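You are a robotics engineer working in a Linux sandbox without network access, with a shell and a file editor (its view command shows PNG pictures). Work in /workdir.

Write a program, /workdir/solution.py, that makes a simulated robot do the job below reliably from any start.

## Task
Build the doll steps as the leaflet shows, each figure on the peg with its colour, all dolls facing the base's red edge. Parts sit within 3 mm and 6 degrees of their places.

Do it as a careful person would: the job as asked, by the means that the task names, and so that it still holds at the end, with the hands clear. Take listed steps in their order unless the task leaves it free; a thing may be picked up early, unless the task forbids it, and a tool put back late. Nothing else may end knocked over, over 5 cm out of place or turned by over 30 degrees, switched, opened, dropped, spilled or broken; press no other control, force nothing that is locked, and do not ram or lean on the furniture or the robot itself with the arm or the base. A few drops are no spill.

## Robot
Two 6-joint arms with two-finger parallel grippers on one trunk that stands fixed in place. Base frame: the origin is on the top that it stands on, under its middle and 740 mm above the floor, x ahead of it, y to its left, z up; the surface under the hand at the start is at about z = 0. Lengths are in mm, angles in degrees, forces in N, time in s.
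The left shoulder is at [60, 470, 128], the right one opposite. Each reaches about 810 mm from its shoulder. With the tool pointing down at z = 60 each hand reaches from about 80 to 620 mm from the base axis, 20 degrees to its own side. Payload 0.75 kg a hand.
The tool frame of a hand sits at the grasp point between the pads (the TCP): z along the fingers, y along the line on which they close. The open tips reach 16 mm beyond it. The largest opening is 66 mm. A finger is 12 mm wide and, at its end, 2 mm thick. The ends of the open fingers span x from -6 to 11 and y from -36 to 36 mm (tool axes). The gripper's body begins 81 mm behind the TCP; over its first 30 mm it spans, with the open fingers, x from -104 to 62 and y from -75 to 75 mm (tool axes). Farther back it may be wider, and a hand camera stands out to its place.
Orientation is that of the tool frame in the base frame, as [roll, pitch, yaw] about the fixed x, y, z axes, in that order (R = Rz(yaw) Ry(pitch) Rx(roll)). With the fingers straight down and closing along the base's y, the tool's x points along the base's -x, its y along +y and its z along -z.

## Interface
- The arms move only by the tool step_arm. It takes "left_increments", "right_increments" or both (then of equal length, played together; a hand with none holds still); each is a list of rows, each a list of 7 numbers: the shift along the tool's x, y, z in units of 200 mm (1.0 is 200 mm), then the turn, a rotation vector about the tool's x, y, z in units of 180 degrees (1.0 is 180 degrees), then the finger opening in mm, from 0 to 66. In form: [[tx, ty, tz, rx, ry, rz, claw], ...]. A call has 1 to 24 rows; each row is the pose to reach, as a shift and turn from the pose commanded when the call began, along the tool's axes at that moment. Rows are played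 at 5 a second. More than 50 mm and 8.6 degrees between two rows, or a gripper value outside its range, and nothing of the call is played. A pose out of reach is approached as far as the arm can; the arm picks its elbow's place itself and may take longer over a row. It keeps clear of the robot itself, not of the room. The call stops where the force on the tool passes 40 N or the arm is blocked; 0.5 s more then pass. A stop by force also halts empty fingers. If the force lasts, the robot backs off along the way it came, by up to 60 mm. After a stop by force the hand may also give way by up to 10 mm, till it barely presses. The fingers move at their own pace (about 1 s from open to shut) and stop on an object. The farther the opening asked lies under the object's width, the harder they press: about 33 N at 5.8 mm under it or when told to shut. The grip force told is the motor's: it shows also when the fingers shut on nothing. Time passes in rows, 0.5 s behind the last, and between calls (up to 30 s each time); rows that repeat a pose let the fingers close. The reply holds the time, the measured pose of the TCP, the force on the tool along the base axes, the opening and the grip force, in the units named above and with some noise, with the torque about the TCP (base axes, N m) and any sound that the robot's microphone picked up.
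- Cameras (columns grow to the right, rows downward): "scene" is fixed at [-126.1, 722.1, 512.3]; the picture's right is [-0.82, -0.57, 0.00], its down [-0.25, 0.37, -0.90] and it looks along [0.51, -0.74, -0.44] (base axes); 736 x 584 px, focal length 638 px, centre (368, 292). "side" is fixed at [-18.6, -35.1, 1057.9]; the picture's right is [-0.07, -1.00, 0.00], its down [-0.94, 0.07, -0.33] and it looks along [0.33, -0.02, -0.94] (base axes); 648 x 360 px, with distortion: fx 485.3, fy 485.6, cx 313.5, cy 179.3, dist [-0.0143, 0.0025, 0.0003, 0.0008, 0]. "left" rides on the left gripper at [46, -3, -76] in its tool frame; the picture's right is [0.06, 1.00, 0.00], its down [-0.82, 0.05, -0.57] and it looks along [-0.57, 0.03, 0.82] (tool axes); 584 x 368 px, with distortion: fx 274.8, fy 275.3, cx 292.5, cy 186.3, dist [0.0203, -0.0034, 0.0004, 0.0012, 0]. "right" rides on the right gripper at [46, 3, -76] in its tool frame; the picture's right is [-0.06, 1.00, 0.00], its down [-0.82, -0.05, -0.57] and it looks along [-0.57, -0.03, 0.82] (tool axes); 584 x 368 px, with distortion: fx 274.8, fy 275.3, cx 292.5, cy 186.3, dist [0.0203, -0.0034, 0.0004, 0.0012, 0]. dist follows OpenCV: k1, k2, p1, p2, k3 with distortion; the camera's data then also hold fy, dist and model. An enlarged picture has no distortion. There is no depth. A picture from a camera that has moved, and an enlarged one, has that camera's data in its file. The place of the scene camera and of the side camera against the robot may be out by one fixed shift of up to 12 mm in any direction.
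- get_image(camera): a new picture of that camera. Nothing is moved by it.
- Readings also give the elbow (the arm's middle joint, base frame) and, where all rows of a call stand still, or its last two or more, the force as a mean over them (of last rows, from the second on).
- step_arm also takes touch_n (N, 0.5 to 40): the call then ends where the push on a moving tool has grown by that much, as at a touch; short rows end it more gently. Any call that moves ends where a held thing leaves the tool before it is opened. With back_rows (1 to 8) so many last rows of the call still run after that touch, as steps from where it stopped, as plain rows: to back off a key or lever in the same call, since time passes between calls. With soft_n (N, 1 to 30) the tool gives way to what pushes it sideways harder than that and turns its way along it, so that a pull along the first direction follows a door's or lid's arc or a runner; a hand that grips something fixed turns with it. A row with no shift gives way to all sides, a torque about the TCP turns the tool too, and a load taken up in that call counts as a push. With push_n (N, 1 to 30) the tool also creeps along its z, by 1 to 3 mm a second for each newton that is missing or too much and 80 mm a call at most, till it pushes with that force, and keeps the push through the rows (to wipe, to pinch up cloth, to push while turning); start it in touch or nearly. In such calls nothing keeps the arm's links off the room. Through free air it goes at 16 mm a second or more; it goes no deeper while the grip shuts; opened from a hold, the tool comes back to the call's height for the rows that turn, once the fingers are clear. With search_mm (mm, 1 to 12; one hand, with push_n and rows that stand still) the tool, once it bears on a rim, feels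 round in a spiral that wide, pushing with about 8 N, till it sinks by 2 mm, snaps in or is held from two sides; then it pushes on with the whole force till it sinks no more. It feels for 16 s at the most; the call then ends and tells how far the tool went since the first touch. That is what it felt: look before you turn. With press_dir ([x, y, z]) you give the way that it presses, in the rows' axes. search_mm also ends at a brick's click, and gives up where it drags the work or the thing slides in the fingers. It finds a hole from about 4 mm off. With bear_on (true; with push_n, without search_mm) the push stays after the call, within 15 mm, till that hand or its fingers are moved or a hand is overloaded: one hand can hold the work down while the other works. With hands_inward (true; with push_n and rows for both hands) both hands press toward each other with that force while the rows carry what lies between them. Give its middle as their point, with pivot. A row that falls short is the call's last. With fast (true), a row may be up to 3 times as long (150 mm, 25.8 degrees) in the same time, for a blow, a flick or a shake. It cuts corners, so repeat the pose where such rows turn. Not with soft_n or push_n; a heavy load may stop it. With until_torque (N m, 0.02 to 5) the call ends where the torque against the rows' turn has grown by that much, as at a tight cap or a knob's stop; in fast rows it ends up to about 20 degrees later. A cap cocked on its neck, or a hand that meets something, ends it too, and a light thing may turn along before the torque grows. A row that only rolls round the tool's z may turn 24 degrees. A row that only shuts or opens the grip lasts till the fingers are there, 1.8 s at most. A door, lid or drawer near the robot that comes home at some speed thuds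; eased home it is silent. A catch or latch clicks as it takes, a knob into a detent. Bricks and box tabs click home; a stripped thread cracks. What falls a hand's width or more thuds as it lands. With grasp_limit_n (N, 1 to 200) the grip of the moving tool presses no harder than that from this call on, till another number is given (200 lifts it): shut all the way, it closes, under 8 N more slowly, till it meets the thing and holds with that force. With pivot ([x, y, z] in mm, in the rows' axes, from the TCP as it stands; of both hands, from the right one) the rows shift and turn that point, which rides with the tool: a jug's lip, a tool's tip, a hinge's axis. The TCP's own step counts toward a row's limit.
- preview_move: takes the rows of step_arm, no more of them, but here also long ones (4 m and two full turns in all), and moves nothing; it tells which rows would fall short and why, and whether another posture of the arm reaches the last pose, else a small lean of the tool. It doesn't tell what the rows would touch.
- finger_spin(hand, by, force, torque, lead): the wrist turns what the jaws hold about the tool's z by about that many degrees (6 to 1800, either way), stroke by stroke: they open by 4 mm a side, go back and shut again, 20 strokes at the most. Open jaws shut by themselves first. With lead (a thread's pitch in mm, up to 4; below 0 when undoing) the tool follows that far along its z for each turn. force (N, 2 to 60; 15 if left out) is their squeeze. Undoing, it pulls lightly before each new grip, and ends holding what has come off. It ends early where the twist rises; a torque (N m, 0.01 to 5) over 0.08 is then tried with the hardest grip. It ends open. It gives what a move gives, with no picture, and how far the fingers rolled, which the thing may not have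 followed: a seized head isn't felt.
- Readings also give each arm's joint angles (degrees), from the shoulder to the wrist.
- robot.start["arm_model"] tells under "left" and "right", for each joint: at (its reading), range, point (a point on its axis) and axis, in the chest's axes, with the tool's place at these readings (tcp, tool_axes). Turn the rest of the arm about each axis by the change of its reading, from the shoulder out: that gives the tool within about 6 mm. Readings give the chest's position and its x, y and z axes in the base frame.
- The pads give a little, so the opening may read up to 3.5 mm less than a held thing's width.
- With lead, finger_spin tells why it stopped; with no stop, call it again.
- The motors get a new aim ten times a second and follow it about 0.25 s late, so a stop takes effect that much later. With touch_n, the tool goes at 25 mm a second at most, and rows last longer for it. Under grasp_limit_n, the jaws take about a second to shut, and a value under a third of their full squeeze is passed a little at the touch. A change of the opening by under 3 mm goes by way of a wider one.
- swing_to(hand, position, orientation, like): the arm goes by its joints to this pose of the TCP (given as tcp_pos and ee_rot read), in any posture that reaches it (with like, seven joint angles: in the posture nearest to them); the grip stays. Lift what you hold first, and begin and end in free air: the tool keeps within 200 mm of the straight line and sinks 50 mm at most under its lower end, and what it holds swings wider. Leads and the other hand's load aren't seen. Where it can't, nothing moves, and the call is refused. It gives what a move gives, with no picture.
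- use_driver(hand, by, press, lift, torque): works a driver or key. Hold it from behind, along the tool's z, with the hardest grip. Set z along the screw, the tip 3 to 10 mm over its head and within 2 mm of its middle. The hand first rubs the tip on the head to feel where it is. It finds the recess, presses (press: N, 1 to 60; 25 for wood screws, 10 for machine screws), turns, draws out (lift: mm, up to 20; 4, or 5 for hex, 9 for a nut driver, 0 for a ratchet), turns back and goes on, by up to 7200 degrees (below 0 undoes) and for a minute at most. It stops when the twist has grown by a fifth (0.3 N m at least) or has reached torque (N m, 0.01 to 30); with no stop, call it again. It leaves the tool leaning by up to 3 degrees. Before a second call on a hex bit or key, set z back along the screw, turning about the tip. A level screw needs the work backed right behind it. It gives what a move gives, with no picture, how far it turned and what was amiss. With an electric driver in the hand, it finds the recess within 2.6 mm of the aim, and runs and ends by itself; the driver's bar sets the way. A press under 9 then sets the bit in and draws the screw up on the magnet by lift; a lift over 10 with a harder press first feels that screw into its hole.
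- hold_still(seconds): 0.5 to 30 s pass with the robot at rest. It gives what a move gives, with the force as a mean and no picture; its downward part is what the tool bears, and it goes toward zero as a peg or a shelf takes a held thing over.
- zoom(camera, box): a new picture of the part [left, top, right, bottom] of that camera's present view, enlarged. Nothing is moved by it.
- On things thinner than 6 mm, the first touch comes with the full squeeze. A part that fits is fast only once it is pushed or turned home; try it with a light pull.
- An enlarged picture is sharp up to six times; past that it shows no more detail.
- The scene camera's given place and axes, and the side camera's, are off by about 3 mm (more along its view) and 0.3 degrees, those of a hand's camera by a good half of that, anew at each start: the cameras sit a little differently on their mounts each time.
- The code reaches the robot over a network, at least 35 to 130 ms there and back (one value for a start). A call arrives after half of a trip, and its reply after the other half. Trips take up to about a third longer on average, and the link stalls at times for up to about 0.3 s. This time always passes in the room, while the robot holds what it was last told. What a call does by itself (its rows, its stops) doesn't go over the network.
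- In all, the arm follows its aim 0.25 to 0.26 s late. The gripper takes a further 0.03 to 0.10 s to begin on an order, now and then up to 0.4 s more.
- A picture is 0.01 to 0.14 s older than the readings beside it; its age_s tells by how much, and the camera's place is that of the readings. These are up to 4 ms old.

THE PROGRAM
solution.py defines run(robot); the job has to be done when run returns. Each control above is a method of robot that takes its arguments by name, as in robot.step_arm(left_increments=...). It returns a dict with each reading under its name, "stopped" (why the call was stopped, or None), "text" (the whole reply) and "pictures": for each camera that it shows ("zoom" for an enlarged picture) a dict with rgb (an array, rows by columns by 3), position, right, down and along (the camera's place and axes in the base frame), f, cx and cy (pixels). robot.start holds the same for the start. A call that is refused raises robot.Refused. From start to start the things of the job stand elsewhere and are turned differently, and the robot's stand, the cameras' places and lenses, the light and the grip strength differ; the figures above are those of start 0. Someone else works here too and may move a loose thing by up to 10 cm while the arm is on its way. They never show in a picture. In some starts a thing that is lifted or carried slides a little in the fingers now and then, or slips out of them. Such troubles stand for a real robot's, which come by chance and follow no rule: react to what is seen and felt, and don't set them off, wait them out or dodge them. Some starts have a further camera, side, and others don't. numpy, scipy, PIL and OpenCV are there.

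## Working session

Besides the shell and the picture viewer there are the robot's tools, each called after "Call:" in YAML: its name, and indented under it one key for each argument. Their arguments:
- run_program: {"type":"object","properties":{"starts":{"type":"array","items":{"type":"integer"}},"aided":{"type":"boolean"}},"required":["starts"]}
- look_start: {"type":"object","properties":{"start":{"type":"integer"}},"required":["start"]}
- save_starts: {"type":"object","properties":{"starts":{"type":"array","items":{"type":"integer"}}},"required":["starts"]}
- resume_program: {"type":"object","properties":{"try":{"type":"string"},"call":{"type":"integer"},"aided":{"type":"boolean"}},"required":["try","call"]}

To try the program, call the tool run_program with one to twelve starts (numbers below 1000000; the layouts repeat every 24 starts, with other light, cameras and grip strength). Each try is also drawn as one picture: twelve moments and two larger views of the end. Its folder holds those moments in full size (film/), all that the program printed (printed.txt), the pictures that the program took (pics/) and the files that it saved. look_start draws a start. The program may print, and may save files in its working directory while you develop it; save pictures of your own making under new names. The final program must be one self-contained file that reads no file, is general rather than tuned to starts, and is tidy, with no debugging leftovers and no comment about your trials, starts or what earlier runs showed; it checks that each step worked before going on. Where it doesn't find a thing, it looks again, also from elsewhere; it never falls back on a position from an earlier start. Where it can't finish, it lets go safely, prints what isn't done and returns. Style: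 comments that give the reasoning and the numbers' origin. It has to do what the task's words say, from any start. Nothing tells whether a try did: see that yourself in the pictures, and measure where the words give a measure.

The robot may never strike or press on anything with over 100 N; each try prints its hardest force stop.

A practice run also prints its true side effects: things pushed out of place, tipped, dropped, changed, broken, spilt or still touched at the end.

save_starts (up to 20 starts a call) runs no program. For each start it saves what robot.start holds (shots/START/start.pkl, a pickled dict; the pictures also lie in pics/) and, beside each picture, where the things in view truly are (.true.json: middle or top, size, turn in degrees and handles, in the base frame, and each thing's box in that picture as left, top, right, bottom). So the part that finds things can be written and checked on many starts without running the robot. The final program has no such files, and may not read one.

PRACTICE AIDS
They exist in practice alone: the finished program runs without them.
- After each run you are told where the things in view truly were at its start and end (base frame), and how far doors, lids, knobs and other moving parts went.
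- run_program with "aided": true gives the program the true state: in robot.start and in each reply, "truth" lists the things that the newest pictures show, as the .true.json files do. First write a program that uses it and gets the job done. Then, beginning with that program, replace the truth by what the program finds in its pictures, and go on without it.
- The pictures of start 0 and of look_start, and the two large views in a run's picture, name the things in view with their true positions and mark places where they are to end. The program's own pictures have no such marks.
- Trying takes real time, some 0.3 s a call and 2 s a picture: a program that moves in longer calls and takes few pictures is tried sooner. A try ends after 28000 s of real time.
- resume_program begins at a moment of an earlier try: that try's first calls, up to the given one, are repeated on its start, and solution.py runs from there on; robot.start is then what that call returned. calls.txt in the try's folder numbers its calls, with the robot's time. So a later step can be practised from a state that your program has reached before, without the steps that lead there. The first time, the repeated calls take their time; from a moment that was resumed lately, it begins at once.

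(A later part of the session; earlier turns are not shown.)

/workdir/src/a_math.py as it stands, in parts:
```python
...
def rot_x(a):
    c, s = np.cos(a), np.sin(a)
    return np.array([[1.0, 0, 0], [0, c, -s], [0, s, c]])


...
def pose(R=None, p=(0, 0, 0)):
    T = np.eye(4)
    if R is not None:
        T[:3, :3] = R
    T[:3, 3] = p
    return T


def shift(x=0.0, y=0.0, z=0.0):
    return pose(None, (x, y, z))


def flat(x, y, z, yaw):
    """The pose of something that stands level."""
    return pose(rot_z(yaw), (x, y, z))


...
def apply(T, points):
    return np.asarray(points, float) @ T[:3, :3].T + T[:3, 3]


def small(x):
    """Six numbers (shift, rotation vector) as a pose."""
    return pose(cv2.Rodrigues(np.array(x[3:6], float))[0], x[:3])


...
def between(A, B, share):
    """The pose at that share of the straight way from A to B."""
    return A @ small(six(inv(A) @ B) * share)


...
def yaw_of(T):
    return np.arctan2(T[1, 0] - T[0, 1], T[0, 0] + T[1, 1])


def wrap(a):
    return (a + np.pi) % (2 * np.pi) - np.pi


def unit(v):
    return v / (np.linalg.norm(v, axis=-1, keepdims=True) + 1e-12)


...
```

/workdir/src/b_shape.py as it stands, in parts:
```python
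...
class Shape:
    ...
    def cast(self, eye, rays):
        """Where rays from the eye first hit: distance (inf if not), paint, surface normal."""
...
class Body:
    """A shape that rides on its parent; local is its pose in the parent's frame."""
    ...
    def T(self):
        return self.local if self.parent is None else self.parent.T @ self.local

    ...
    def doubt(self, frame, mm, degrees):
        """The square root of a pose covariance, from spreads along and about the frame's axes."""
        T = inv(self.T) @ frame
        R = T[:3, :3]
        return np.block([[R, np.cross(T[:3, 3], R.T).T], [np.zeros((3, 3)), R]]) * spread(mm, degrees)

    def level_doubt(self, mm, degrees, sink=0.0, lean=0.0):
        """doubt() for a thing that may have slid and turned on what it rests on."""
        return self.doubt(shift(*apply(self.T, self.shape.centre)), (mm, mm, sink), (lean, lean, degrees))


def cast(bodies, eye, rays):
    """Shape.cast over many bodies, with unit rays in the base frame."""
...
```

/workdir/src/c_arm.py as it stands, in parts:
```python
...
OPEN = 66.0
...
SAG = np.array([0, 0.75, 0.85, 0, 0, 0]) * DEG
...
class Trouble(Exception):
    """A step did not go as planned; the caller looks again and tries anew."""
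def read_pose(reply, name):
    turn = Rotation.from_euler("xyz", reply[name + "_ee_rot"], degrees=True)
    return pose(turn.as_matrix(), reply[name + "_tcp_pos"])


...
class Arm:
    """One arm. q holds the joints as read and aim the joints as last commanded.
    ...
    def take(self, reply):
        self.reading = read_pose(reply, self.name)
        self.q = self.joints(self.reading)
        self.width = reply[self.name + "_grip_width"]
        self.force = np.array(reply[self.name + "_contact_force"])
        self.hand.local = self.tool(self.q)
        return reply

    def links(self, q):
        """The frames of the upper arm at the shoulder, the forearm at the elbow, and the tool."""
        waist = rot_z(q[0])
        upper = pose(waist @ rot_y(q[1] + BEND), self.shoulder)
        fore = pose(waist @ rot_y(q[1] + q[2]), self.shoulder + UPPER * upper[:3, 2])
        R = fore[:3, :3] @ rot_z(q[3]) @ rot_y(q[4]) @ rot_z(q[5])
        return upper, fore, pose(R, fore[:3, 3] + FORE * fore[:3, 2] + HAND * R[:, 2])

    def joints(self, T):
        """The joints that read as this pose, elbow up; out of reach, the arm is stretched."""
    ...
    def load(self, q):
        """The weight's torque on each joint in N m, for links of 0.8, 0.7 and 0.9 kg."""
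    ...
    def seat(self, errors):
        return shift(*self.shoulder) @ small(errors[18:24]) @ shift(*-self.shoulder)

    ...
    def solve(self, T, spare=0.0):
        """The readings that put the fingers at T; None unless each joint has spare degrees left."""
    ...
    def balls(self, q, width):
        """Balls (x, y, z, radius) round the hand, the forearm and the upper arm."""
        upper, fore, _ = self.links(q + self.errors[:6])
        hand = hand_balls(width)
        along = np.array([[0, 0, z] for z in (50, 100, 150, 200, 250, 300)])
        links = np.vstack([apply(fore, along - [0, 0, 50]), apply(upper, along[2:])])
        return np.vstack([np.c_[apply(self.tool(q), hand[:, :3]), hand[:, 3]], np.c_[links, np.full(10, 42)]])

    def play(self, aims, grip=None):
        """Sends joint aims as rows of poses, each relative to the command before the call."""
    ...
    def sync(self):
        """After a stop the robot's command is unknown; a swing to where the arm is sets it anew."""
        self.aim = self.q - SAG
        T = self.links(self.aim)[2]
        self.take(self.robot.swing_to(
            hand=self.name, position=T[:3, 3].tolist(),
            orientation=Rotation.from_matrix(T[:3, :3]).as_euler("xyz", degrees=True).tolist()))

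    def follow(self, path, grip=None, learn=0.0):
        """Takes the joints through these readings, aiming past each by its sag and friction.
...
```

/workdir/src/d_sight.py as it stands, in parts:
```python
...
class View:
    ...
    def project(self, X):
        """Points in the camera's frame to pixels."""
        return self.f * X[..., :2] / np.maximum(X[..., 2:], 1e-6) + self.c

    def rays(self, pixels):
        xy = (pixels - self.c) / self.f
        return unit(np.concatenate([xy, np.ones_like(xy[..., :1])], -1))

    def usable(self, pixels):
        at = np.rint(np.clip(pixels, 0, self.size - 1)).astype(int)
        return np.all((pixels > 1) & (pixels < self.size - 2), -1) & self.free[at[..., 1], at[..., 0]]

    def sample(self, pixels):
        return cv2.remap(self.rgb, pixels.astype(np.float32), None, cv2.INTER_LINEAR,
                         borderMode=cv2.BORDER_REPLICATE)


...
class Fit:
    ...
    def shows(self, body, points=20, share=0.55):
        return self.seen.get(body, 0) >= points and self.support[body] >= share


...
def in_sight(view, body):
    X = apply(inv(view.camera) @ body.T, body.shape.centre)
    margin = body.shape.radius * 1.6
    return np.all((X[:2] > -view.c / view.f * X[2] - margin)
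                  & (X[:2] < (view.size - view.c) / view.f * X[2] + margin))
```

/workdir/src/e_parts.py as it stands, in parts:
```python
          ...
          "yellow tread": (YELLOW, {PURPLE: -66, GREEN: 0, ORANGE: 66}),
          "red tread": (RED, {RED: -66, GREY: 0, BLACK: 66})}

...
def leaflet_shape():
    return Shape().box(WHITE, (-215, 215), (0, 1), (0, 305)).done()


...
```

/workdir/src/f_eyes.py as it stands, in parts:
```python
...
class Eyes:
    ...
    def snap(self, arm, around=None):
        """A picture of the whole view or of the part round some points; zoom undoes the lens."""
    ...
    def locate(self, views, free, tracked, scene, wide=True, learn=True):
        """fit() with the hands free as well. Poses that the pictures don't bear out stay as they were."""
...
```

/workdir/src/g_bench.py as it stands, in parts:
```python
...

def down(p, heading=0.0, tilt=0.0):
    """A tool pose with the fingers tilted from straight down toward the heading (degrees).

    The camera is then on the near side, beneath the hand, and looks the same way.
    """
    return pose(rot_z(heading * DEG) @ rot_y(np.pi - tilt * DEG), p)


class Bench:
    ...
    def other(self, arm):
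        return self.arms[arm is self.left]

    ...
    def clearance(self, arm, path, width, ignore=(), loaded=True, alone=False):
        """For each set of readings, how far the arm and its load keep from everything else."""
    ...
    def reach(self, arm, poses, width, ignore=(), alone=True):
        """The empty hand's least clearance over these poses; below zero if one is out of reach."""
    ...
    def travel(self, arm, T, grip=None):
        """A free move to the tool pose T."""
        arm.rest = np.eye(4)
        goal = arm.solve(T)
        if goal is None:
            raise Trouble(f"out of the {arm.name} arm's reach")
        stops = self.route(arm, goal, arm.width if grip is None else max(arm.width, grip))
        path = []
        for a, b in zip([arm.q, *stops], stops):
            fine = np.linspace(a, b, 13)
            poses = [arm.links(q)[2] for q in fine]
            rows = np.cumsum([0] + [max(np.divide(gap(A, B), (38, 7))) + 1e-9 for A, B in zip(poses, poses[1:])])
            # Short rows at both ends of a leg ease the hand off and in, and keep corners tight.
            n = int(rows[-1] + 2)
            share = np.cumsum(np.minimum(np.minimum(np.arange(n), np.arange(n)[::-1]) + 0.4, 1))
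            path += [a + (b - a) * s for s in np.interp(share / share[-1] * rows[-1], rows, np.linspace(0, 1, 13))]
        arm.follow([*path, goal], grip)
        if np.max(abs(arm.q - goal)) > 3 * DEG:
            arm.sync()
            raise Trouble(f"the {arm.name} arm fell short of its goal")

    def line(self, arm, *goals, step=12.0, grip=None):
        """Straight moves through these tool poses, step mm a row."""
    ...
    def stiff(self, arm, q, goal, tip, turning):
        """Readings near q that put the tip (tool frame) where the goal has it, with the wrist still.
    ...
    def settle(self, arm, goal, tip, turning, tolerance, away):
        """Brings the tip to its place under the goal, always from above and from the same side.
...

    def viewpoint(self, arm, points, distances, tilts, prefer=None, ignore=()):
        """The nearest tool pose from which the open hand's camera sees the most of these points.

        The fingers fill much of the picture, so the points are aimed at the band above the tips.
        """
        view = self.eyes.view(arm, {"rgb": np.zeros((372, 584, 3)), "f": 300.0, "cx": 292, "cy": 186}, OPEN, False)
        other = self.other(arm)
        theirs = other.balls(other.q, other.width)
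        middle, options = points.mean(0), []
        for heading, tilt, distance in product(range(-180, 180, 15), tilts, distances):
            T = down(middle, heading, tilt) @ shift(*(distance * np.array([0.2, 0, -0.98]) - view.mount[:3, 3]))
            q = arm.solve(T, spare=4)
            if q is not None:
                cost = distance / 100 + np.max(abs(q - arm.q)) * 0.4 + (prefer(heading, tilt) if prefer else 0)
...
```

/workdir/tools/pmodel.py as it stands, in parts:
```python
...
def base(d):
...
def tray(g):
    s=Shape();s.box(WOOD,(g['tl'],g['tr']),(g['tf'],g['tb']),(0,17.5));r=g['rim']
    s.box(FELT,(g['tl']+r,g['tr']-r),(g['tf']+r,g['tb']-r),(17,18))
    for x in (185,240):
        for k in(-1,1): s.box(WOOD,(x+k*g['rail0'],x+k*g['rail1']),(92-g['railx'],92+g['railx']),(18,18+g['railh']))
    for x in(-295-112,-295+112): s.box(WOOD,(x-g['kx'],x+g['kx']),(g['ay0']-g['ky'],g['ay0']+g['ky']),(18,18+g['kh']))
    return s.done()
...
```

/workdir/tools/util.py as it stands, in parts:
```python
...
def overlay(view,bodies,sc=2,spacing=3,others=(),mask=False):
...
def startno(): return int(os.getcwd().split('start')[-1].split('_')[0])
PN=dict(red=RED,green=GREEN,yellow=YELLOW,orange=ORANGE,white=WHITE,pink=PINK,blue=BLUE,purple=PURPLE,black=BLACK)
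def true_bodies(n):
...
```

```bash
cd /workdir; sed -i 's/"cx": 292, "cy": 186}, OPEN, False)/"cx": 293, "cy": 188}, OPEN, False)/; s/"f": 300.0/"f": 280.0/' src/g_bench.py
cat > src/i_hands.py <<'E'
from g_bench import *


class Part(Body):
    """A piece of the kit. kind is base, side, tread, arch, doll or pot."""

    def __init__(self, name, kind, shape):
        super().__init__(name, shape, np.eye(4))
        self.kind, self.seated = kind, False

    @property
    def figure(self):
        return self.kind in ("doll", "pot")

    @property
    def upright(self):
        return self.T[2, 2] > np.cos(20 * DEG)

    def corners(self, margin=0.0):
        return apply(self.T, list(product(*zip(self.shape.lo - margin, self.shape.hi + margin))))


class Hands(Bench):
    """Looking at, taking and setting down single parts."""

    def usual_doubt(self, part):
        if part.parent in (a.hand for a in self.arms):
            if part.kind == "base":
                return part.doubt(shift(*part.parent.T[:3, 3]), (2, 2, 1), (0.5, 0.5, 4))
            return part.doubt(part.parent.T, (1.5, 0.7, 1.5), (1.5, 2, 1))
        if part.seated:
            # The joints have half a millimetre of play, in which the upright parts can lean.
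            return part.doubt(part.T, (0.3, 0.3, 0.2), (0.6 * (part.kind == "arch"), 0.6 * (part.kind == "side"), 0.1))
        if part.figure and not part.upright:
            return part.level_doubt(2, 4, 1.5, 3)
        return part.level_doubt(2, 0) if part.figure else part.level_doubt(1.5, 0.7)

    def measure(self, views, doubts=None):
        """Fits the large parts in view, and those that have a doubt given (None for the usual one)."""
        parts = [b for b in self.things if isinstance(b, Part) and not b.figure]
        free = {b: self.usual_doubt(b) for b in parts if any(in_sight(v, b) for v in views)}
        free.update({b: self.usual_doubt(b) if d is None else d for b, d in (doubts or {}).items()})
        result = self.eyes.locate(views, free, [self.tray, *free], self.things)
        TRACE("fit", views, result)
        return result

    def confirm(self, arm, part):
        if not self.measure([self.eyes.snap(arm)], {part: None}).shows(part):
            raise Trouble(f"the {part.name} is not where it was")

    def pick(self, arm, part, grasp, opening, width):
        """Grips the part. grasp is the tool's pose in the part's frame, width what it should read."""
        self.travel(arm, part.T @ grasp @ shift(0, 0, -55), opening)
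        self.confirm(arm, part)
        self.line(arm, part.T @ grasp @ shift(0, 0, -40), part.T @ grasp, step=10)
        # Someone may have moved the part while the hand came down.
        self.confirm(arm, part)
        for _ in range(2):
            off = six(inv(part.T @ grasp) @ arm.hand.T)
            TRACE("at grasp", off[:3], off[3:] / DEG)
            if np.all(abs(off[:3]) < (2.5, 1.5, 2.5)):
                break
            self.line(arm, part.T @ grasp @ shift(0, 0, -8), part.T @ grasp, step=5)
        arm.play([arm.aim], 0)
        arm.play([arm.aim])
        TRACE("width", arm.width)
        if not -4 < arm.width - width < 3:
            raise Trouble(f"the fingers missed the {part.name}")
        # Shutting centres the part between the pads.
        centred = shift(*arm.hand.T[:3, 1] * -apply(inv(arm.hand.T) @ part.T, grasp[:3, 3])[1]) @ part.T
        part.put(centred, arm.hand)
        arm.held = part

    def release(self, arm, parent, opening, back=55):
        part, arm.held = arm.held, None
        part.put(part.T, parent)
        arm.play([arm.aim], opening)
        self.line(arm, arm.hand.T @ shift(0, 0, -20), arm.hand.T @ shift(0, 0, -back), step=10)
E
cat > tools/dev.py <<'E'
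"development hooks: trace log and annotated pictures"
from util import *
import builtins
T0=time.time();N=[0];W=[None];KEEP=[]
def fmt(a):
    if isinstance(a,np.ndarray): return np.array2string(a,precision=2,suppress_small=True,max_line_width=200)
    if isinstance(a,float): return '%.2f'%a
    return str(a)
def trace(tag,*a):
    if tag=='fit':
        views,r=a;N[0]+=1;os.makedirs('fits',exist_ok=True)
        ims=[overlay(v,list(r.seen),1,3,[b for b in W[0].things if b not in r.seen]) for v in views]
        cv2.imwrite('fits/%04d.jpg'%N[0],np.vstack(ims),[1,90])
        a=['#%d'%N[0],''.join(v.arm.name[0] for v in views),'%.2f'%r.found]+['%s:%d/%.2f'%(b.name.replace(' ','_'),r.seen[b],r.support[b]) for b in r.seen if r.seen[b]>5]
    with open('trace.txt','a') as f: f.write('%4d %s %s\n'%(time.time()-T0,tag,' '.join(fmt(x) for x in a)))
E
cat > tools/ex1.py <<'E'
import dev
from util import *
from i_hands import *
VL=[(250,310,300,15,-15),(370,130,270,-45,0),(260,50,300,30,-15),(310,460,300,-120,-15)]
VR=[(310,-120,270,60,0),(170,-190,270,0,-15),(400,-420,300,60,-15),(330,-100,230,100,20)]
def setup(robot):
    n=startno();W=Hands(robot);dev.W[0]=W;tray,B=true_bodies(n);W.tray.local=tray.T;W.things=[W.tray];P={}
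    for k,b in B.items():
        kind=[w for w in('base','side','tread','arch','doll','pot') if w in k][0]
        p=Part(k,kind,b.shape);p.local,p.parent=b.local,W.tray;P[k]=p;W.things.append(p)
        if hasattr(b,'truth') and b.truth['tilt']: p.local=inv(tray.T)@shift(*b.truth['centre'][:2],-20)
    W.things.append(Body('leaflet',leaflet_shape(),shift(-185,205,0)@pose(rot_x(-29*DEG)),W.tray))
    for a in W.arms: a.sync()
    return W,P
def balance(W,v):
    px=np.random.rand(3000,2)*v.size;px=px[v.usable(px)];c=v.camera
    p=cast(W.things,c[:3,3],v.rays(px)@c[:3,:3].T)[1]
    W.eyes.gain[v.arm]*=(110/np.median(v.sample(px[p==FELT][None])[0],0)).astype('float32')
def park(W,a): W.travel(a,down((270,430 if a is W.left else -430,270)),66)
def survey(W):
    park(W,W.right)
    for a,V in((W.left,VL),(W.right,VR)):
        for k,p in enumerate(V):
            W.travel(a,down(p[:3],*p[3:]));v=W.eyes.snap(a);W.measure([v])
            if k<2: balance(W,v)
        if a is W.left: park(W,a)
def turn(W,base,goal):
    a=W.right
    for _ in range(4):
        A=base.T;d=wrap(yaw_of(goal)-yaw_of(A));TRACE('base',A[:3,3],yaw_of(A)/DEG)
        if abs(d)<5*DEG and np.linalg.norm((A-goal)[:2,3])<9: return
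        n=int(max(abs(d)/(5*DEG),np.linalg.norm((A-goal)[:2,3])/12))+1
        path=[flat(*(A[:3,3]+(goal-A)[:3,3]*min(1,3*k/n)),yaw_of(A)+d*k/n) for k in range(n+1)];best=(0,)
        for k,y,h,t in product((-1,1),(-60,-30,0,30,60),(-90,90),(25,10)):
            G=down((k*122.5,y,29),h,t);m=0
            if W.reach(a,[A@G,A@G@shift(0,0,-55)],15,[base])<5: continue
            while m<=n and W.reach(a,[path[max(m-1,0)]@G,path[m]@G,path[m]@G@shift(0,0,-55)],15,[base])>5: m+=1
            best=max(best,(m+t/100-abs(y)/1000,m,G,(k,y,h,t)),key=lambda b:b[0])
        _,m,G,w=best;TRACE('stroke',m,n,w)
        W.pick(a,base,G,15,11)
        for k in range(1,m,4):
            seg=path[k:min(k+4,m)];L=inv(base.T)@a.hand.T;z=shift(0,0,0)
            W.line(a,*[T@L for T in seg],step=20);W.measure([W.eyes.snap(a)],{base:None});TRACE('drag',base.T[:3,3],yaw_of(base.T)/DEG,yaw_of(seg[-1])/DEG,a.force)
        W.release(a,W.tray,15);base.put(flat(*base.T[:2,3],18,yaw_of(base.T)),W.tray)
        W.travel(a,W.viewpoint(a,base.corners()[1::2],(260,320),(0,15)),66);W.measure([W.eyes.snap(a)],{base:base.level_doubt(4,3)})
def err(part,seat):
    e=six(inv(seat)@part.T);return e[:3],e[3:]/DEG
def insert(W,a,part,seat,depth,keys,watch,parent,opening,tol,away=(0,-1,0)):
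    w=W.other(a);over=lambda h:shift(0,0,h)@seat()@inv(part.local)
    W.line(a,shift(0,0,10)@a.hand.T,step=4);W.line(a,shift(0,0,35)@a.hand.T)
    W.measure([W.eyes.snap(a)],{part:part.doubt(a.hand.T,(2,1,2),(3,3,1))})
    W.travel(a,shift(*seat()[:3,1]*(-8 if part.kind=='tread' else 0))@over(depth+25))
    if watch: W.travel(w,W.viewpoint(w,apply(seat(),keys),(170,200,240),(20,35,50),watch,[part]),66)
    def sight():
        K=np.vstack([apply(seat(),keys),apply(part.T,keys)]);K=np.vstack([K-15,K+15])
        V=[W.eyes.snap(a,K if part.figure else None)]+([W.eyes.snap(w,K)] if watch else [])
        r=W.measure(V,{part:None});TRACE('err',*err(part,seat()));dev.KEEP.append([(v.arm.name,v.rgb.astype('float16'),v.f,v.c,v.camera,v.free) for v in V]+[{b.name:b.T for b in W.things}]);return r
    sight()
    for attempt in range(3):
        W.line(a,shift(*seat()[:3,1]*(-4 if part.kind=='tread' else 0))@over(depth+9),step=6);sight()
        tip=part.local[:3,3];turning=not part.figure;aw=seat()[:3,:3]@away
        for _ in range(3):
            W.settle(a,over(depth+3),tip,turning,tol,aw);sight()
            e,r=err(part,seat())
            if np.hypot(*e[:2])+turning*abs(r[2])*DEG*112<1.5*tol: break
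        goal=over(0)
        for h0,h1 in((depth+1.5,depth-4),(depth-5,-2)):
            hs=np.linspace(h0,h1,4);q=a.q
            a.follow([W.stiff(a,q,shift(0,0,h)@goal,tip,turning) for h in [*hs,h1]]);TRACE('down',h1,*err(part,seat()),a.force)
            sight()
            if err(part,seat())[0][2]>depth-2: break
        if err(part,seat())[0][2]<3: break
        TRACE('BLOCKED');W.line(a,over(depth+12),step=5)
    W.release(a,parent,opening);part.seated=True;part.put(seat(),parent)
    W.measure([W.eyes.snap(a)]+([W.eyes.snap(w)] if watch else []),{part:part.doubt(part.T,2,2)});TRACE('final',*err(part,seat()))
    pickle.dump(dev.KEEP,open('keep.pkl','wb'))
def run(robot):
    W,P=setup(robot);survey(W);L,R=W.arms;base=P['base'];K=W.tray.T
    turn(W,base,flat(K[0,3]-15,K[1,3]-np.clip(K[1,3],-12,12),18,-30*DEG))
    S=sorted([P['side1'],P['side2']],key=lambda s:-s.T[1,3])
    for s,k in zip(S,(-1,1)):
        W.pick(R,s,down((0,15,55),90,22),24,9)
        insert(W,R,s,lambda:base.T@shift(k*112,0,10),10,np.array([(0,-81,10),(0,0,10),(0,81,10)]),lambda h,t:0,base,22,.3)
        park(W,L)
    park(W,R)
    for i,nm in enumerate(TREADS):
        t=P[nm];W.pick(L,t,down((0,0,11),0,20)@pose(rot_x((5 if i==0 else 0)*DEG*SGN)),66,52)
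        insert(W,L,t,lambda:between(S[0].T,S[1].T,.5)@shift(0,STEP_YS[i],STEP_TOPS[i]),12,np.array([(x,-6,8) for x in(-112,112)]),lambda h,t:abs(h-60)/40,base,62,.5)
        park(W,R)
    t=P['arch'];W.pick(L,t,down((0,0,94),0,25),26,8)
    insert(W,L,t,lambda:P['red tread'].T@shift(0,16.5,8),7,np.array([(x,0,0) for x in(-112,112)]),lambda h,t:abs(h-60)/40,base,26,.5)
    park(W,L)
    for nm in list(TREADS)[::-1]:
      for c,x in list(TREADS[nm][1].items())[::-1]:
        d=P['toy water pot'] if c==GREY else P[[k for k in PN if PN[k]==c][0]+' doll'];seat=lambda:P[nm].T@shift(x,-6,8)
        if d.T[2,3]<-5: continue
        op,wd,h=(46,33,20) if c==GREY else (38,19.3,50)
        for az,tl in product((0,15,-15,30,-30,45,-45,60,-60),(30,38,22)):
            G=down((0,0,h),90+az,tl)
            if c==GREY: d.local=d.local@flat(0,0,0,np.arctan2(*(d.T[:3,3]-R.shoulder)[1::-1])-np.pi/2-yaw_of(d.T))
            if W.reach(R,[d.T@G,d.T@G@shift(0,0,-55),shift(0,0,45)@d.T@G],op,[d])>3 and W.reach(R,[seat()@G,seat()@G@shift(0,0,-55),shift(0,0,35)@seat()@G],op-8,[d])>3: break
        else: TRACE('skip',d.name);continue
        TRACE('doll',d.name,az,tl)
        try:
            W.pick(R,d,G,op,wd)
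        except Trouble as e: TRACE('trouble',e);R.play([R.aim],op);W.line(R,R.hand.T@shift(0,0,-60));continue
        insert(W,R,d,seat,8,np.array([(x,y,z) for x in(-20,20) for y in(-10,10) for z in(0,25)]),None,base,op-8,.5)
    park(W,R)
SGN=np.sign(-(down((0,0,0),0,20)@pose(rot_x(.1))@shift(0,0,-90))[1,3])
E
cat > solution.py <<'E'
import sys
sys.path.insert(0,'/workdir/tools')
from ex1 import *
E
cat > tools/fakerobot.py <<'E'
"kinematic stand-in to catch plain errors offline"
from util import *
class Kin:
    def __init__(s,n):
        s.start=pickle.load(open(f'/workdir/shots/{n%24}/start.pkl','rb'));s.r=dict(s.start);s.r['stopped']=None;s.rows=0;s.calls=0
        s.A={h:Arm(s,h) for h in('left','right')}
    def put(s,h,T):
        s.cmd=getattr(s,'cmd',{});s.cmd[h]=T;a=s.A[h];T=a.links(a.joints(T)+SAG)[2]
        s.r[h+'_tcp_pos']=T[:3,3];s.r[h+'_ee_rot']=Rotation.from_matrix(T[:3,:3]).as_euler('xyz',degrees=True);return s.r
    def swing_to(s,hand,position,orientation): return s.put(hand,pose(Rotation.from_euler('xyz',orientation,degrees=True).as_matrix(),position))
    def step_arm(s,**k):
        (h,rows),=k.items();h=h.split('_')[0];s.rows+=len(rows);s.calls+=1
        s.r[h+'_grip_width']=rows[-1][6] or s.want
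        return s.put(h,s.cmd[h]@small(np.array(rows[-1][:6])*np.repeat([200,np.pi],3)))
    def zoom(s,camera,box): return dict(pictures=dict(zoom=dict(rgb=np.full((372,584,3),100,'uint8'),f=280.,cx=293.,cy=188.)))
E
mkdir -p /tmp/t_start38; cd /tmp/t_start38; rm -f trace.txt; time python3 - <<'E'
import sys;sys.path.insert(0,'/workdir/tools')
import ex1
from ex1 import *
from fakerobot import Kin
import c_arm;c_arm.FRICTION*=0
rb=Kin(38);Hands.confirm=lambda *a:None
p=Hands.pick
def pick(s,a,part,g,o,w): rb.want=w;p(s,a,part,g,o,w)
Hands.pick=pick
try: run(rb)
finally: print(rb.rows,rb.calls)
E
grep -v "fit\|settle\|err\|down\|width\|at grasp" trace.txt
```

```text
373 45
   2 base [329.  -2.  18.] -90.00
   2 stroke 14 13 (1, 0, 90, 25)
   3 drag [315.15  -0.15  18.  ] -71.54 -71.54 [0.2 1.2 0.2]
   3 drag [314.   0.  18.] -53.08 -53.08 [0.2 1.2 0.2]
   3 drag [314.   0.  18.] -34.62 -34.62 [0.2 1.2 0.2]
   3 drag [314.   0.  18.] -30.00 -30.00 [0.2 1.2 0.2]
   4 base [314.   0.  18.] -30.00
   8 final [0. 0. 0.] [0. 0. 0.]Traceback (most recent call last):
  File "<stdin>", line 10, in <module>
  File "/workdir/tools/ex1.py", line 83, in run
    insert(W,R,s,lambda:base.T@shift(k*112,0,10),10,np.array([(0,-81,10),(0,0,10),(0,81,10)]),lambda h,t:0,base,22,.3)
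    ~~~~~~^^^^^^^^^^^^^^^^^^^^^^^^^^^^^^^^^^^^^^^^^^^^^^^^^^^^^^^^^^^^^^^^^^^^^^^^^^^^^^^^^^^^^^^^^^^^^^^^^^^^^^^^^^^^
  File "/workdir/tools/ex1.py", line 53, in insert
    if watch: W.travel(w,W.viewpoint(w,apply(seat(),keys),(170,200,240),(20,35,50),watch,[part]),66)
              ~~~~~~~~^^^^^^^^^^^^^^^^^^^^^^^^^^^^^^^^^^^^^^^^^^^^^^^^^^^^^^^^^^^^^^^^^^^^^^^^^^^^^^
  File "/workdir/src/g_bench.py", line 108, in travel
    stops = self.route(arm, goal, arm.width if grip is None else max(arm.width, grip))
  File "/workdir/src/g_bench.py", line 100, in route
    raise Trouble(f"no clear way for the {arm.name} arm")
c_arm.Trouble: no clear way for the left arm

real	0m11.616s
user	0m14.987s
sys	0m0.196s
```

```bash
cd /workdir; python3 - <<'E'
s=open('src/g_bench.py').read()
a=s.index('    def viewpoint(')
s=s[:a]+'''    def face(self, arm, points, distances, tilts, prefer=None, ignore=()):
        """Moves the open hand to a near place from which its camera sees the most of these points.

        The fingers fill much of the picture, so the points are aimed at the band above the tips.
        prefer gives an extra cost for a heading and a tilt.
        """
        view = self.eyes.view(arm, {"rgb": np.zeros((372, 584, 3)), "f": 280.0, "cx": 293, "cy": 188}, OPEN, False)
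        other = self.other(arm)
        theirs = other.balls(other.q, other.width)
        middle, options = points.mean(0), []
        for heading, tilt, distance in product(range(-180, 180, 15), tilts, distances):
            T = down(middle, heading, tilt) @ shift(*(distance * np.array([0.2, 0, -0.98]) - view.mount[:3, 3]))
            q = arm.solve(T, spare=4)
            if q is None or self.clearance(arm, [q], OPEN)[0] < 18:
                continue
            camera = T @ view.mount
            eye = camera[:3, 3]
            rays, far = unit(points - eye), np.linalg.norm(points - eye, axis=1)
            seen = view.usable(view.project(apply(inv(camera), points)))
            seen &= cast([b for b in self.things if b not in ignore], eye, rays)[0] > far - 8
            along = np.clip((theirs[:, :3] - eye) @ rays.T, 0, far)
            passing = np.linalg.norm(eye + along[..., None] * rays - theirs[:, None, :3], axis=2)
            seen &= np.all(passing > theirs[:, 3:] + 4, axis=0)
            cost = 8 * (1 - seen.mean()) + distance / 100 + 0.4 * np.max(abs(q - arm.q))
            options.append((cost + (prefer(heading, tilt) if prefer else 0), T, heading, tilt, distance, seen.mean()))
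        for _, T, *why in sorted(options, key=lambda o: o[0])[:5]:
            TRACE("face", arm.name, why)
            try:
                return self.travel(arm, T, OPEN)
            except NoWay:
                pass
        raise NoWay(f"no place for the {arm.name} arm to look from")
'''
s=s.replace('raise Trouble(f"no clear way','raise NoWay(f"no clear way').replace('raise Trouble(f"out of the','raise NoWay(f"out of the')
s=s.replace('''def down(''','''class NoWay(Trouble):
    """A move could not be planned; nothing has moved."""


def down(''',1)
open('src/g_bench.py','w').write(s)
s=open('tools/ex1.py').read()
s=s.replace("W.travel(a,W.viewpoint(a,base.corners()[1::2],(260,320),(0,15)),66)","W.face(a,base.corners()[1::2],(260,320),(0,15))")
s=s.replace("W.travel(w,W.viewpoint(w,apply(seat(),keys),(170,200,240),(20,35,50),watch,[part]),66)","W.face(w,apply(seat(),keys),(170,210,260),(20,35,50),watch,[part])")
open('tools/ex1.py','w').write(s)
E
cat > tools/dry.py <<'E'
import sys;sys.path.insert(0,'/workdir/tools')
import ex1
from ex1 import *
from fakerobot import Kin
import c_arm;c_arm.FRICTION*=0
rb=Kin(startno());Hands.confirm=lambda *a:None
p=Hands.pick
def pick(s,a,part,g,o,w): rb.want=w;p(s,a,part,g,o,w)
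Hands.pick=pick
try: run(rb)
finally: print(rb.rows,rb.calls)
E
cd /tmp/t_start38; rm -f trace.txt; time OMP_NUM_THREADS=1 python3 /workdir/tools/dry.py;grep -v "fit\|settle\|err\|down\|width\|at grasp\|drag" trace.txt
```

```text
1410 198
   2 base [329.  -2.  18.] -90.00
   3 stroke 14 13 (1, 0, 90, 25)
   3 face right [90, 15, 260, np.float64(0.75)]
   4 base [314.   0.  18.] -30.00
   4 face left [-60, 50, 210, np.float64(1.0)]
   7 final [0. 0. 0.] [0. 0. 0.]
   7 face left [-30, 50, 210, np.float64(1.0)]
  10 final [0. 0. 0.] [0. 0. 0.]
  12 face right [60, 50, 260, np.float64(1.0)]
  16 final [0. 0. 0.] [0. 0. 0.]
  17 face right [60, 50, 260, np.float64(1.0)]
  20 final [0. 0. 0.] [0. 0. 0.]
  21 face right [60, 50, 260, np.float64(1.0)]
  25 final [0. 0. 0.] [0. 0. 0.]
  26 face right [60, 50, 210, np.float64(1.0)]
  30 final [0. 0. 0.] [0. 0. 0.]
  30 doll black doll -15 30
  32 final [0. 0. 0.] [0. 0. 0.]
  32 skip toy water pot
  32 skip red doll
  32 doll orange doll 0 30
  35 final [0. 0. 0.] [0. 0. 0.]
  35 doll green doll 0 30
  38 final [0. 0. 0.] [0. 0. 0.]
  38 skip purple doll
  38 doll white doll 0 30
  41 final [0. 0. 0.] [0. 0. 0.]
  42 doll pink doll -15 22
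  45 final [0. 0. 0.] [0. 0. 0.]
  45 doll blue doll 0 30
  50 final [0. 0. 0.] [0. 0. 0.]
real	0m50.574s
user	0m48.460s
sys	0m0.841s
```

Call:
run_program:
  starts: [38,22]

```text
start 38: the program crashed; ended at 50 s after 28 calls; force stops 0; side effects: doll base is still touched; picture: runs/012_start38/film.png
truly, at the start (base frame, mm): grooved base middle [329.0, -2.0, 28.0], turned -90.0 degrees; stepped side middle [421.0, -187.0, 78.0], turned -90.0 degrees; stepped side middle [421.0, -242.0, 78.0], turned -90.0 degrees; green tread middle [395.0, 293.0, 35.0], turned -90.0 degrees; yellow doll middle [233.0, -438.0, 25.0], turned -172.0 degrees; blue doll middle [330.0, -453.0, 30.0], turned -103.0 degrees; pink doll middle [530.0, -286.0, 30.0], turned 74.0 degrees; white doll middle [145.0, -142.0, 30.0], turned -10.0 degrees; yellow tread middle [227.0, 293.0, 35.0], turned -90.0 degrees; purple doll middle [153.0, -10.0, 30.0], turned -69.0 degrees; green doll middle [431.0, -418.0, 48.0], turned -86.0 degrees; orange doll middle [135.0, -317.0, 30.0], turned -146.0 degrees; red tread middle [311.0, 293.0, 35.0], turned -90.0 degrees; red doll middle [553.0, -68.0, 35.0], turned -140.0 degrees; toy water pot middle [164.0, -88.0, 30.0], turned 29.0 degrees; black doll middle [249.0, -269.0, 53.0], turned 125.0 degrees
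truly, at the end (base frame, mm): grooved base middle [330.0, -1.0, 28.0], turned -90.0 degrees; stepped side middle [421.0, -187.0, 78.0], turned -90.0 degrees; stepped side middle [421.0, -242.0, 78.0], turned -90.0 degrees; green tread middle [395.0, 293.0, 35.0], turned -90.0 degrees; yellow doll middle [233.0, -438.0, 25.0], turned -171.0 degrees; blue doll middle [330.0, -453.0, 30.0], turned -103.0 degrees; pink doll middle [530.0, -286.0, 30.0], turned 74.0 degrees; white doll middle [145.0, -142.0, 30.0], turned -10.0 degrees; yellow tread middle [227.0, 293.0, 35.0], turned -90.0 degrees; purple doll middle [153.0, -10.0, 30.0], turned -69.0 degrees; green doll middle [431.0, -418.0, 48.0], turned -86.0 degrees; orange doll middle [135.0, -317.0, 30.0], turned -146.0 degrees; red tread middle [311.0, 293.0, 35.0], turned -90.0 degrees; red doll middle [553.0, -68.0, 35.0], turned -140.0 degrees; toy water pot middle [164.0, -88.0, 30.0], turned 29.0 degrees; black doll middle [249.0, -269.0, 53.0], turned 126.0 degrees
Traceback (most recent call last):
  File "/workdir/tools/ex1.py", line 79, in run
    turn(W,base,flat(K[0,3]-15,K[1,3]-np.clip(K[1,3],-12,12),18,-30*DEG))
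    ~~~~^^^^^^^^^^^^^^^^^^^^^^^^^^^^^^^^^^^^^^^^^^^^^^^^^^^^^^^^^^^^^^^^^
  File "/workdir/tools/ex1.py", line 40, in turn
    W.pick(a,base,G,15,11)
    ~~~~~~^^^^^^^^^^^^^^^^
  File "/workdir/src/i_hands.py", line 68, in pick
    raise Trouble(f"the fingers missed the {part.name}")
c_arm.Trouble: the fingers missed the base

start 22: the program crashed; ended at 353 s after 282 calls; force stops 0; side effects: none; picture: runs/012_start22/film.png
truly, at the start (base frame, mm): grooved base middle [334.0, 13.0, 28.0], turned -91.0 degrees; stepped side middle [424.0, -173.0, 78.0], turned -91.0 degrees; stepped side middle [424.0, -228.0, 78.0], turned -91.0 degrees; green tread middle [402.0, 308.0, 35.0], turned -91.0 degrees; yellow doll middle [465.0, -130.0, 48.0], turned 48.0 degrees; blue doll middle [483.0, -291.0, 48.0], turned -123.0 degrees; pink doll middle [341.0, -438.0, 30.0], turned -116.0 degrees; white doll middle [311.0, -292.0, 48.0], turned -156.0 degrees; yellow tread middle [234.0, 309.0, 35.0], turned -91.0 degrees; purple doll middle [174.0, -41.0, 30.0], turned 169.0 degrees; green doll middle [143.0, -370.0, 30.0], turned 138.0 degrees; orange doll middle [495.0, -372.0, 48.0], turned 19.0 degrees; red tread middle [318.0, 308.0, 35.0], turned -91.0 degrees; red doll middle [265.0, -368.0, 53.0], turned -159.0 degrees; toy water pot middle [119.0, -244.0, 13.0], turned -82.0 degrees; black doll middle [155.0, -179.0, 35.0], turned 107.0 degrees
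truly, at the end (base frame, mm): grooved base middle [324.0, 9.0, 28.0], turned -31.0 degrees; stepped side middle [229.0, 67.0, 89.0], turned -31.0 degrees; stepped side middle [420.0, -49.0, 89.0], turned -31.0 degrees; green tread middle [412.0, 308.0, 35.0], turned -87.0 degrees; yellow doll middle [465.0, -130.0, 48.0], turned 48.0 degrees; blue doll middle [483.0, -291.0, 48.0], turned -123.0 degrees; pink doll middle [341.0, -438.0, 30.0], turned -116.0 degrees; white doll middle [311.0, -292.0, 48.0], turned -156.0 degrees; yellow tread middle [234.0, 309.0, 35.0], turned -91.0 degrees; purple doll middle [174.0, -41.0, 30.0], turned 169.0 degrees; green doll middle [143.0, -370.0, 30.0], turned 138.0 degrees; orange doll middle [495.0, -372.0, 48.0], turned 19.0 degrees; red tread middle [318.0, 308.0, 35.0], turned -91.0 degrees; red doll middle [265.0, -368.0, 53.0], turned -159.0 degrees; toy water pot middle [119.0, -244.0, 13.0], turned -82.0 degrees; black doll middle [155.0, -179.0, 35.0], turned 107.0 degrees
Traceback (most recent call last):
  File "/workdir/tools/ex1.py", line 88, in run
    insert(W,L,t,lambda:between(S[0].T,S[1].T,.5)@shift(0,STEP_YS[i],STEP_TOPS[i]),12,np.array([(x,-6,8) for x in(-112,112)]),lambda h,t:abs(h-60)/40,base,62,.5)
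    ~~~~~~^^^^^^^^^^^^^^^^^^^^^^^^^^^^^^^^^^^^^^^^^^^^^^^^^^^^^^^^^^^^^^^^^^^^^^^^^^^^^^^^^^^^^^^^^^^^^^^^^^^^^^^^^^^^^^^^^^^^^^^^^^^^^^^^^^^^^^^^^^^^^^^^^^^^^^^
  File "/workdir/tools/ex1.py", line 50, in insert
    W.line(a,shift(0,0,10)@a.hand.T,step=4);W.line(a,shift(0,0,35)@a.hand.T)
                                            ~~~~~~^^^^^^^^^^^^^^^^^^^^^^^^^^
  File "/workdir/src/g_bench.py", line 136, in line
    arm.follow([*path, path[-1]], grip)
    ~~~~~~~~~~^^^^^^^^^^^^^^^^^^^^^^^^^
  File "/workdir/src/c_arm.py", line 160, in follow
    self.play(aims, grip)
    ~~~~~~~~~^^^^^^^^^^^^
  File "/workdir/src/c_arm.py", line 140, in play
    raise Trouble(f"the {self.name} arm stopped: {reply['stopped']}")
c_arm.Trouble: the left arm stopped: stopped in row 4 (left hand): the held thing left the tool; the commanded pose is now the measured one
```

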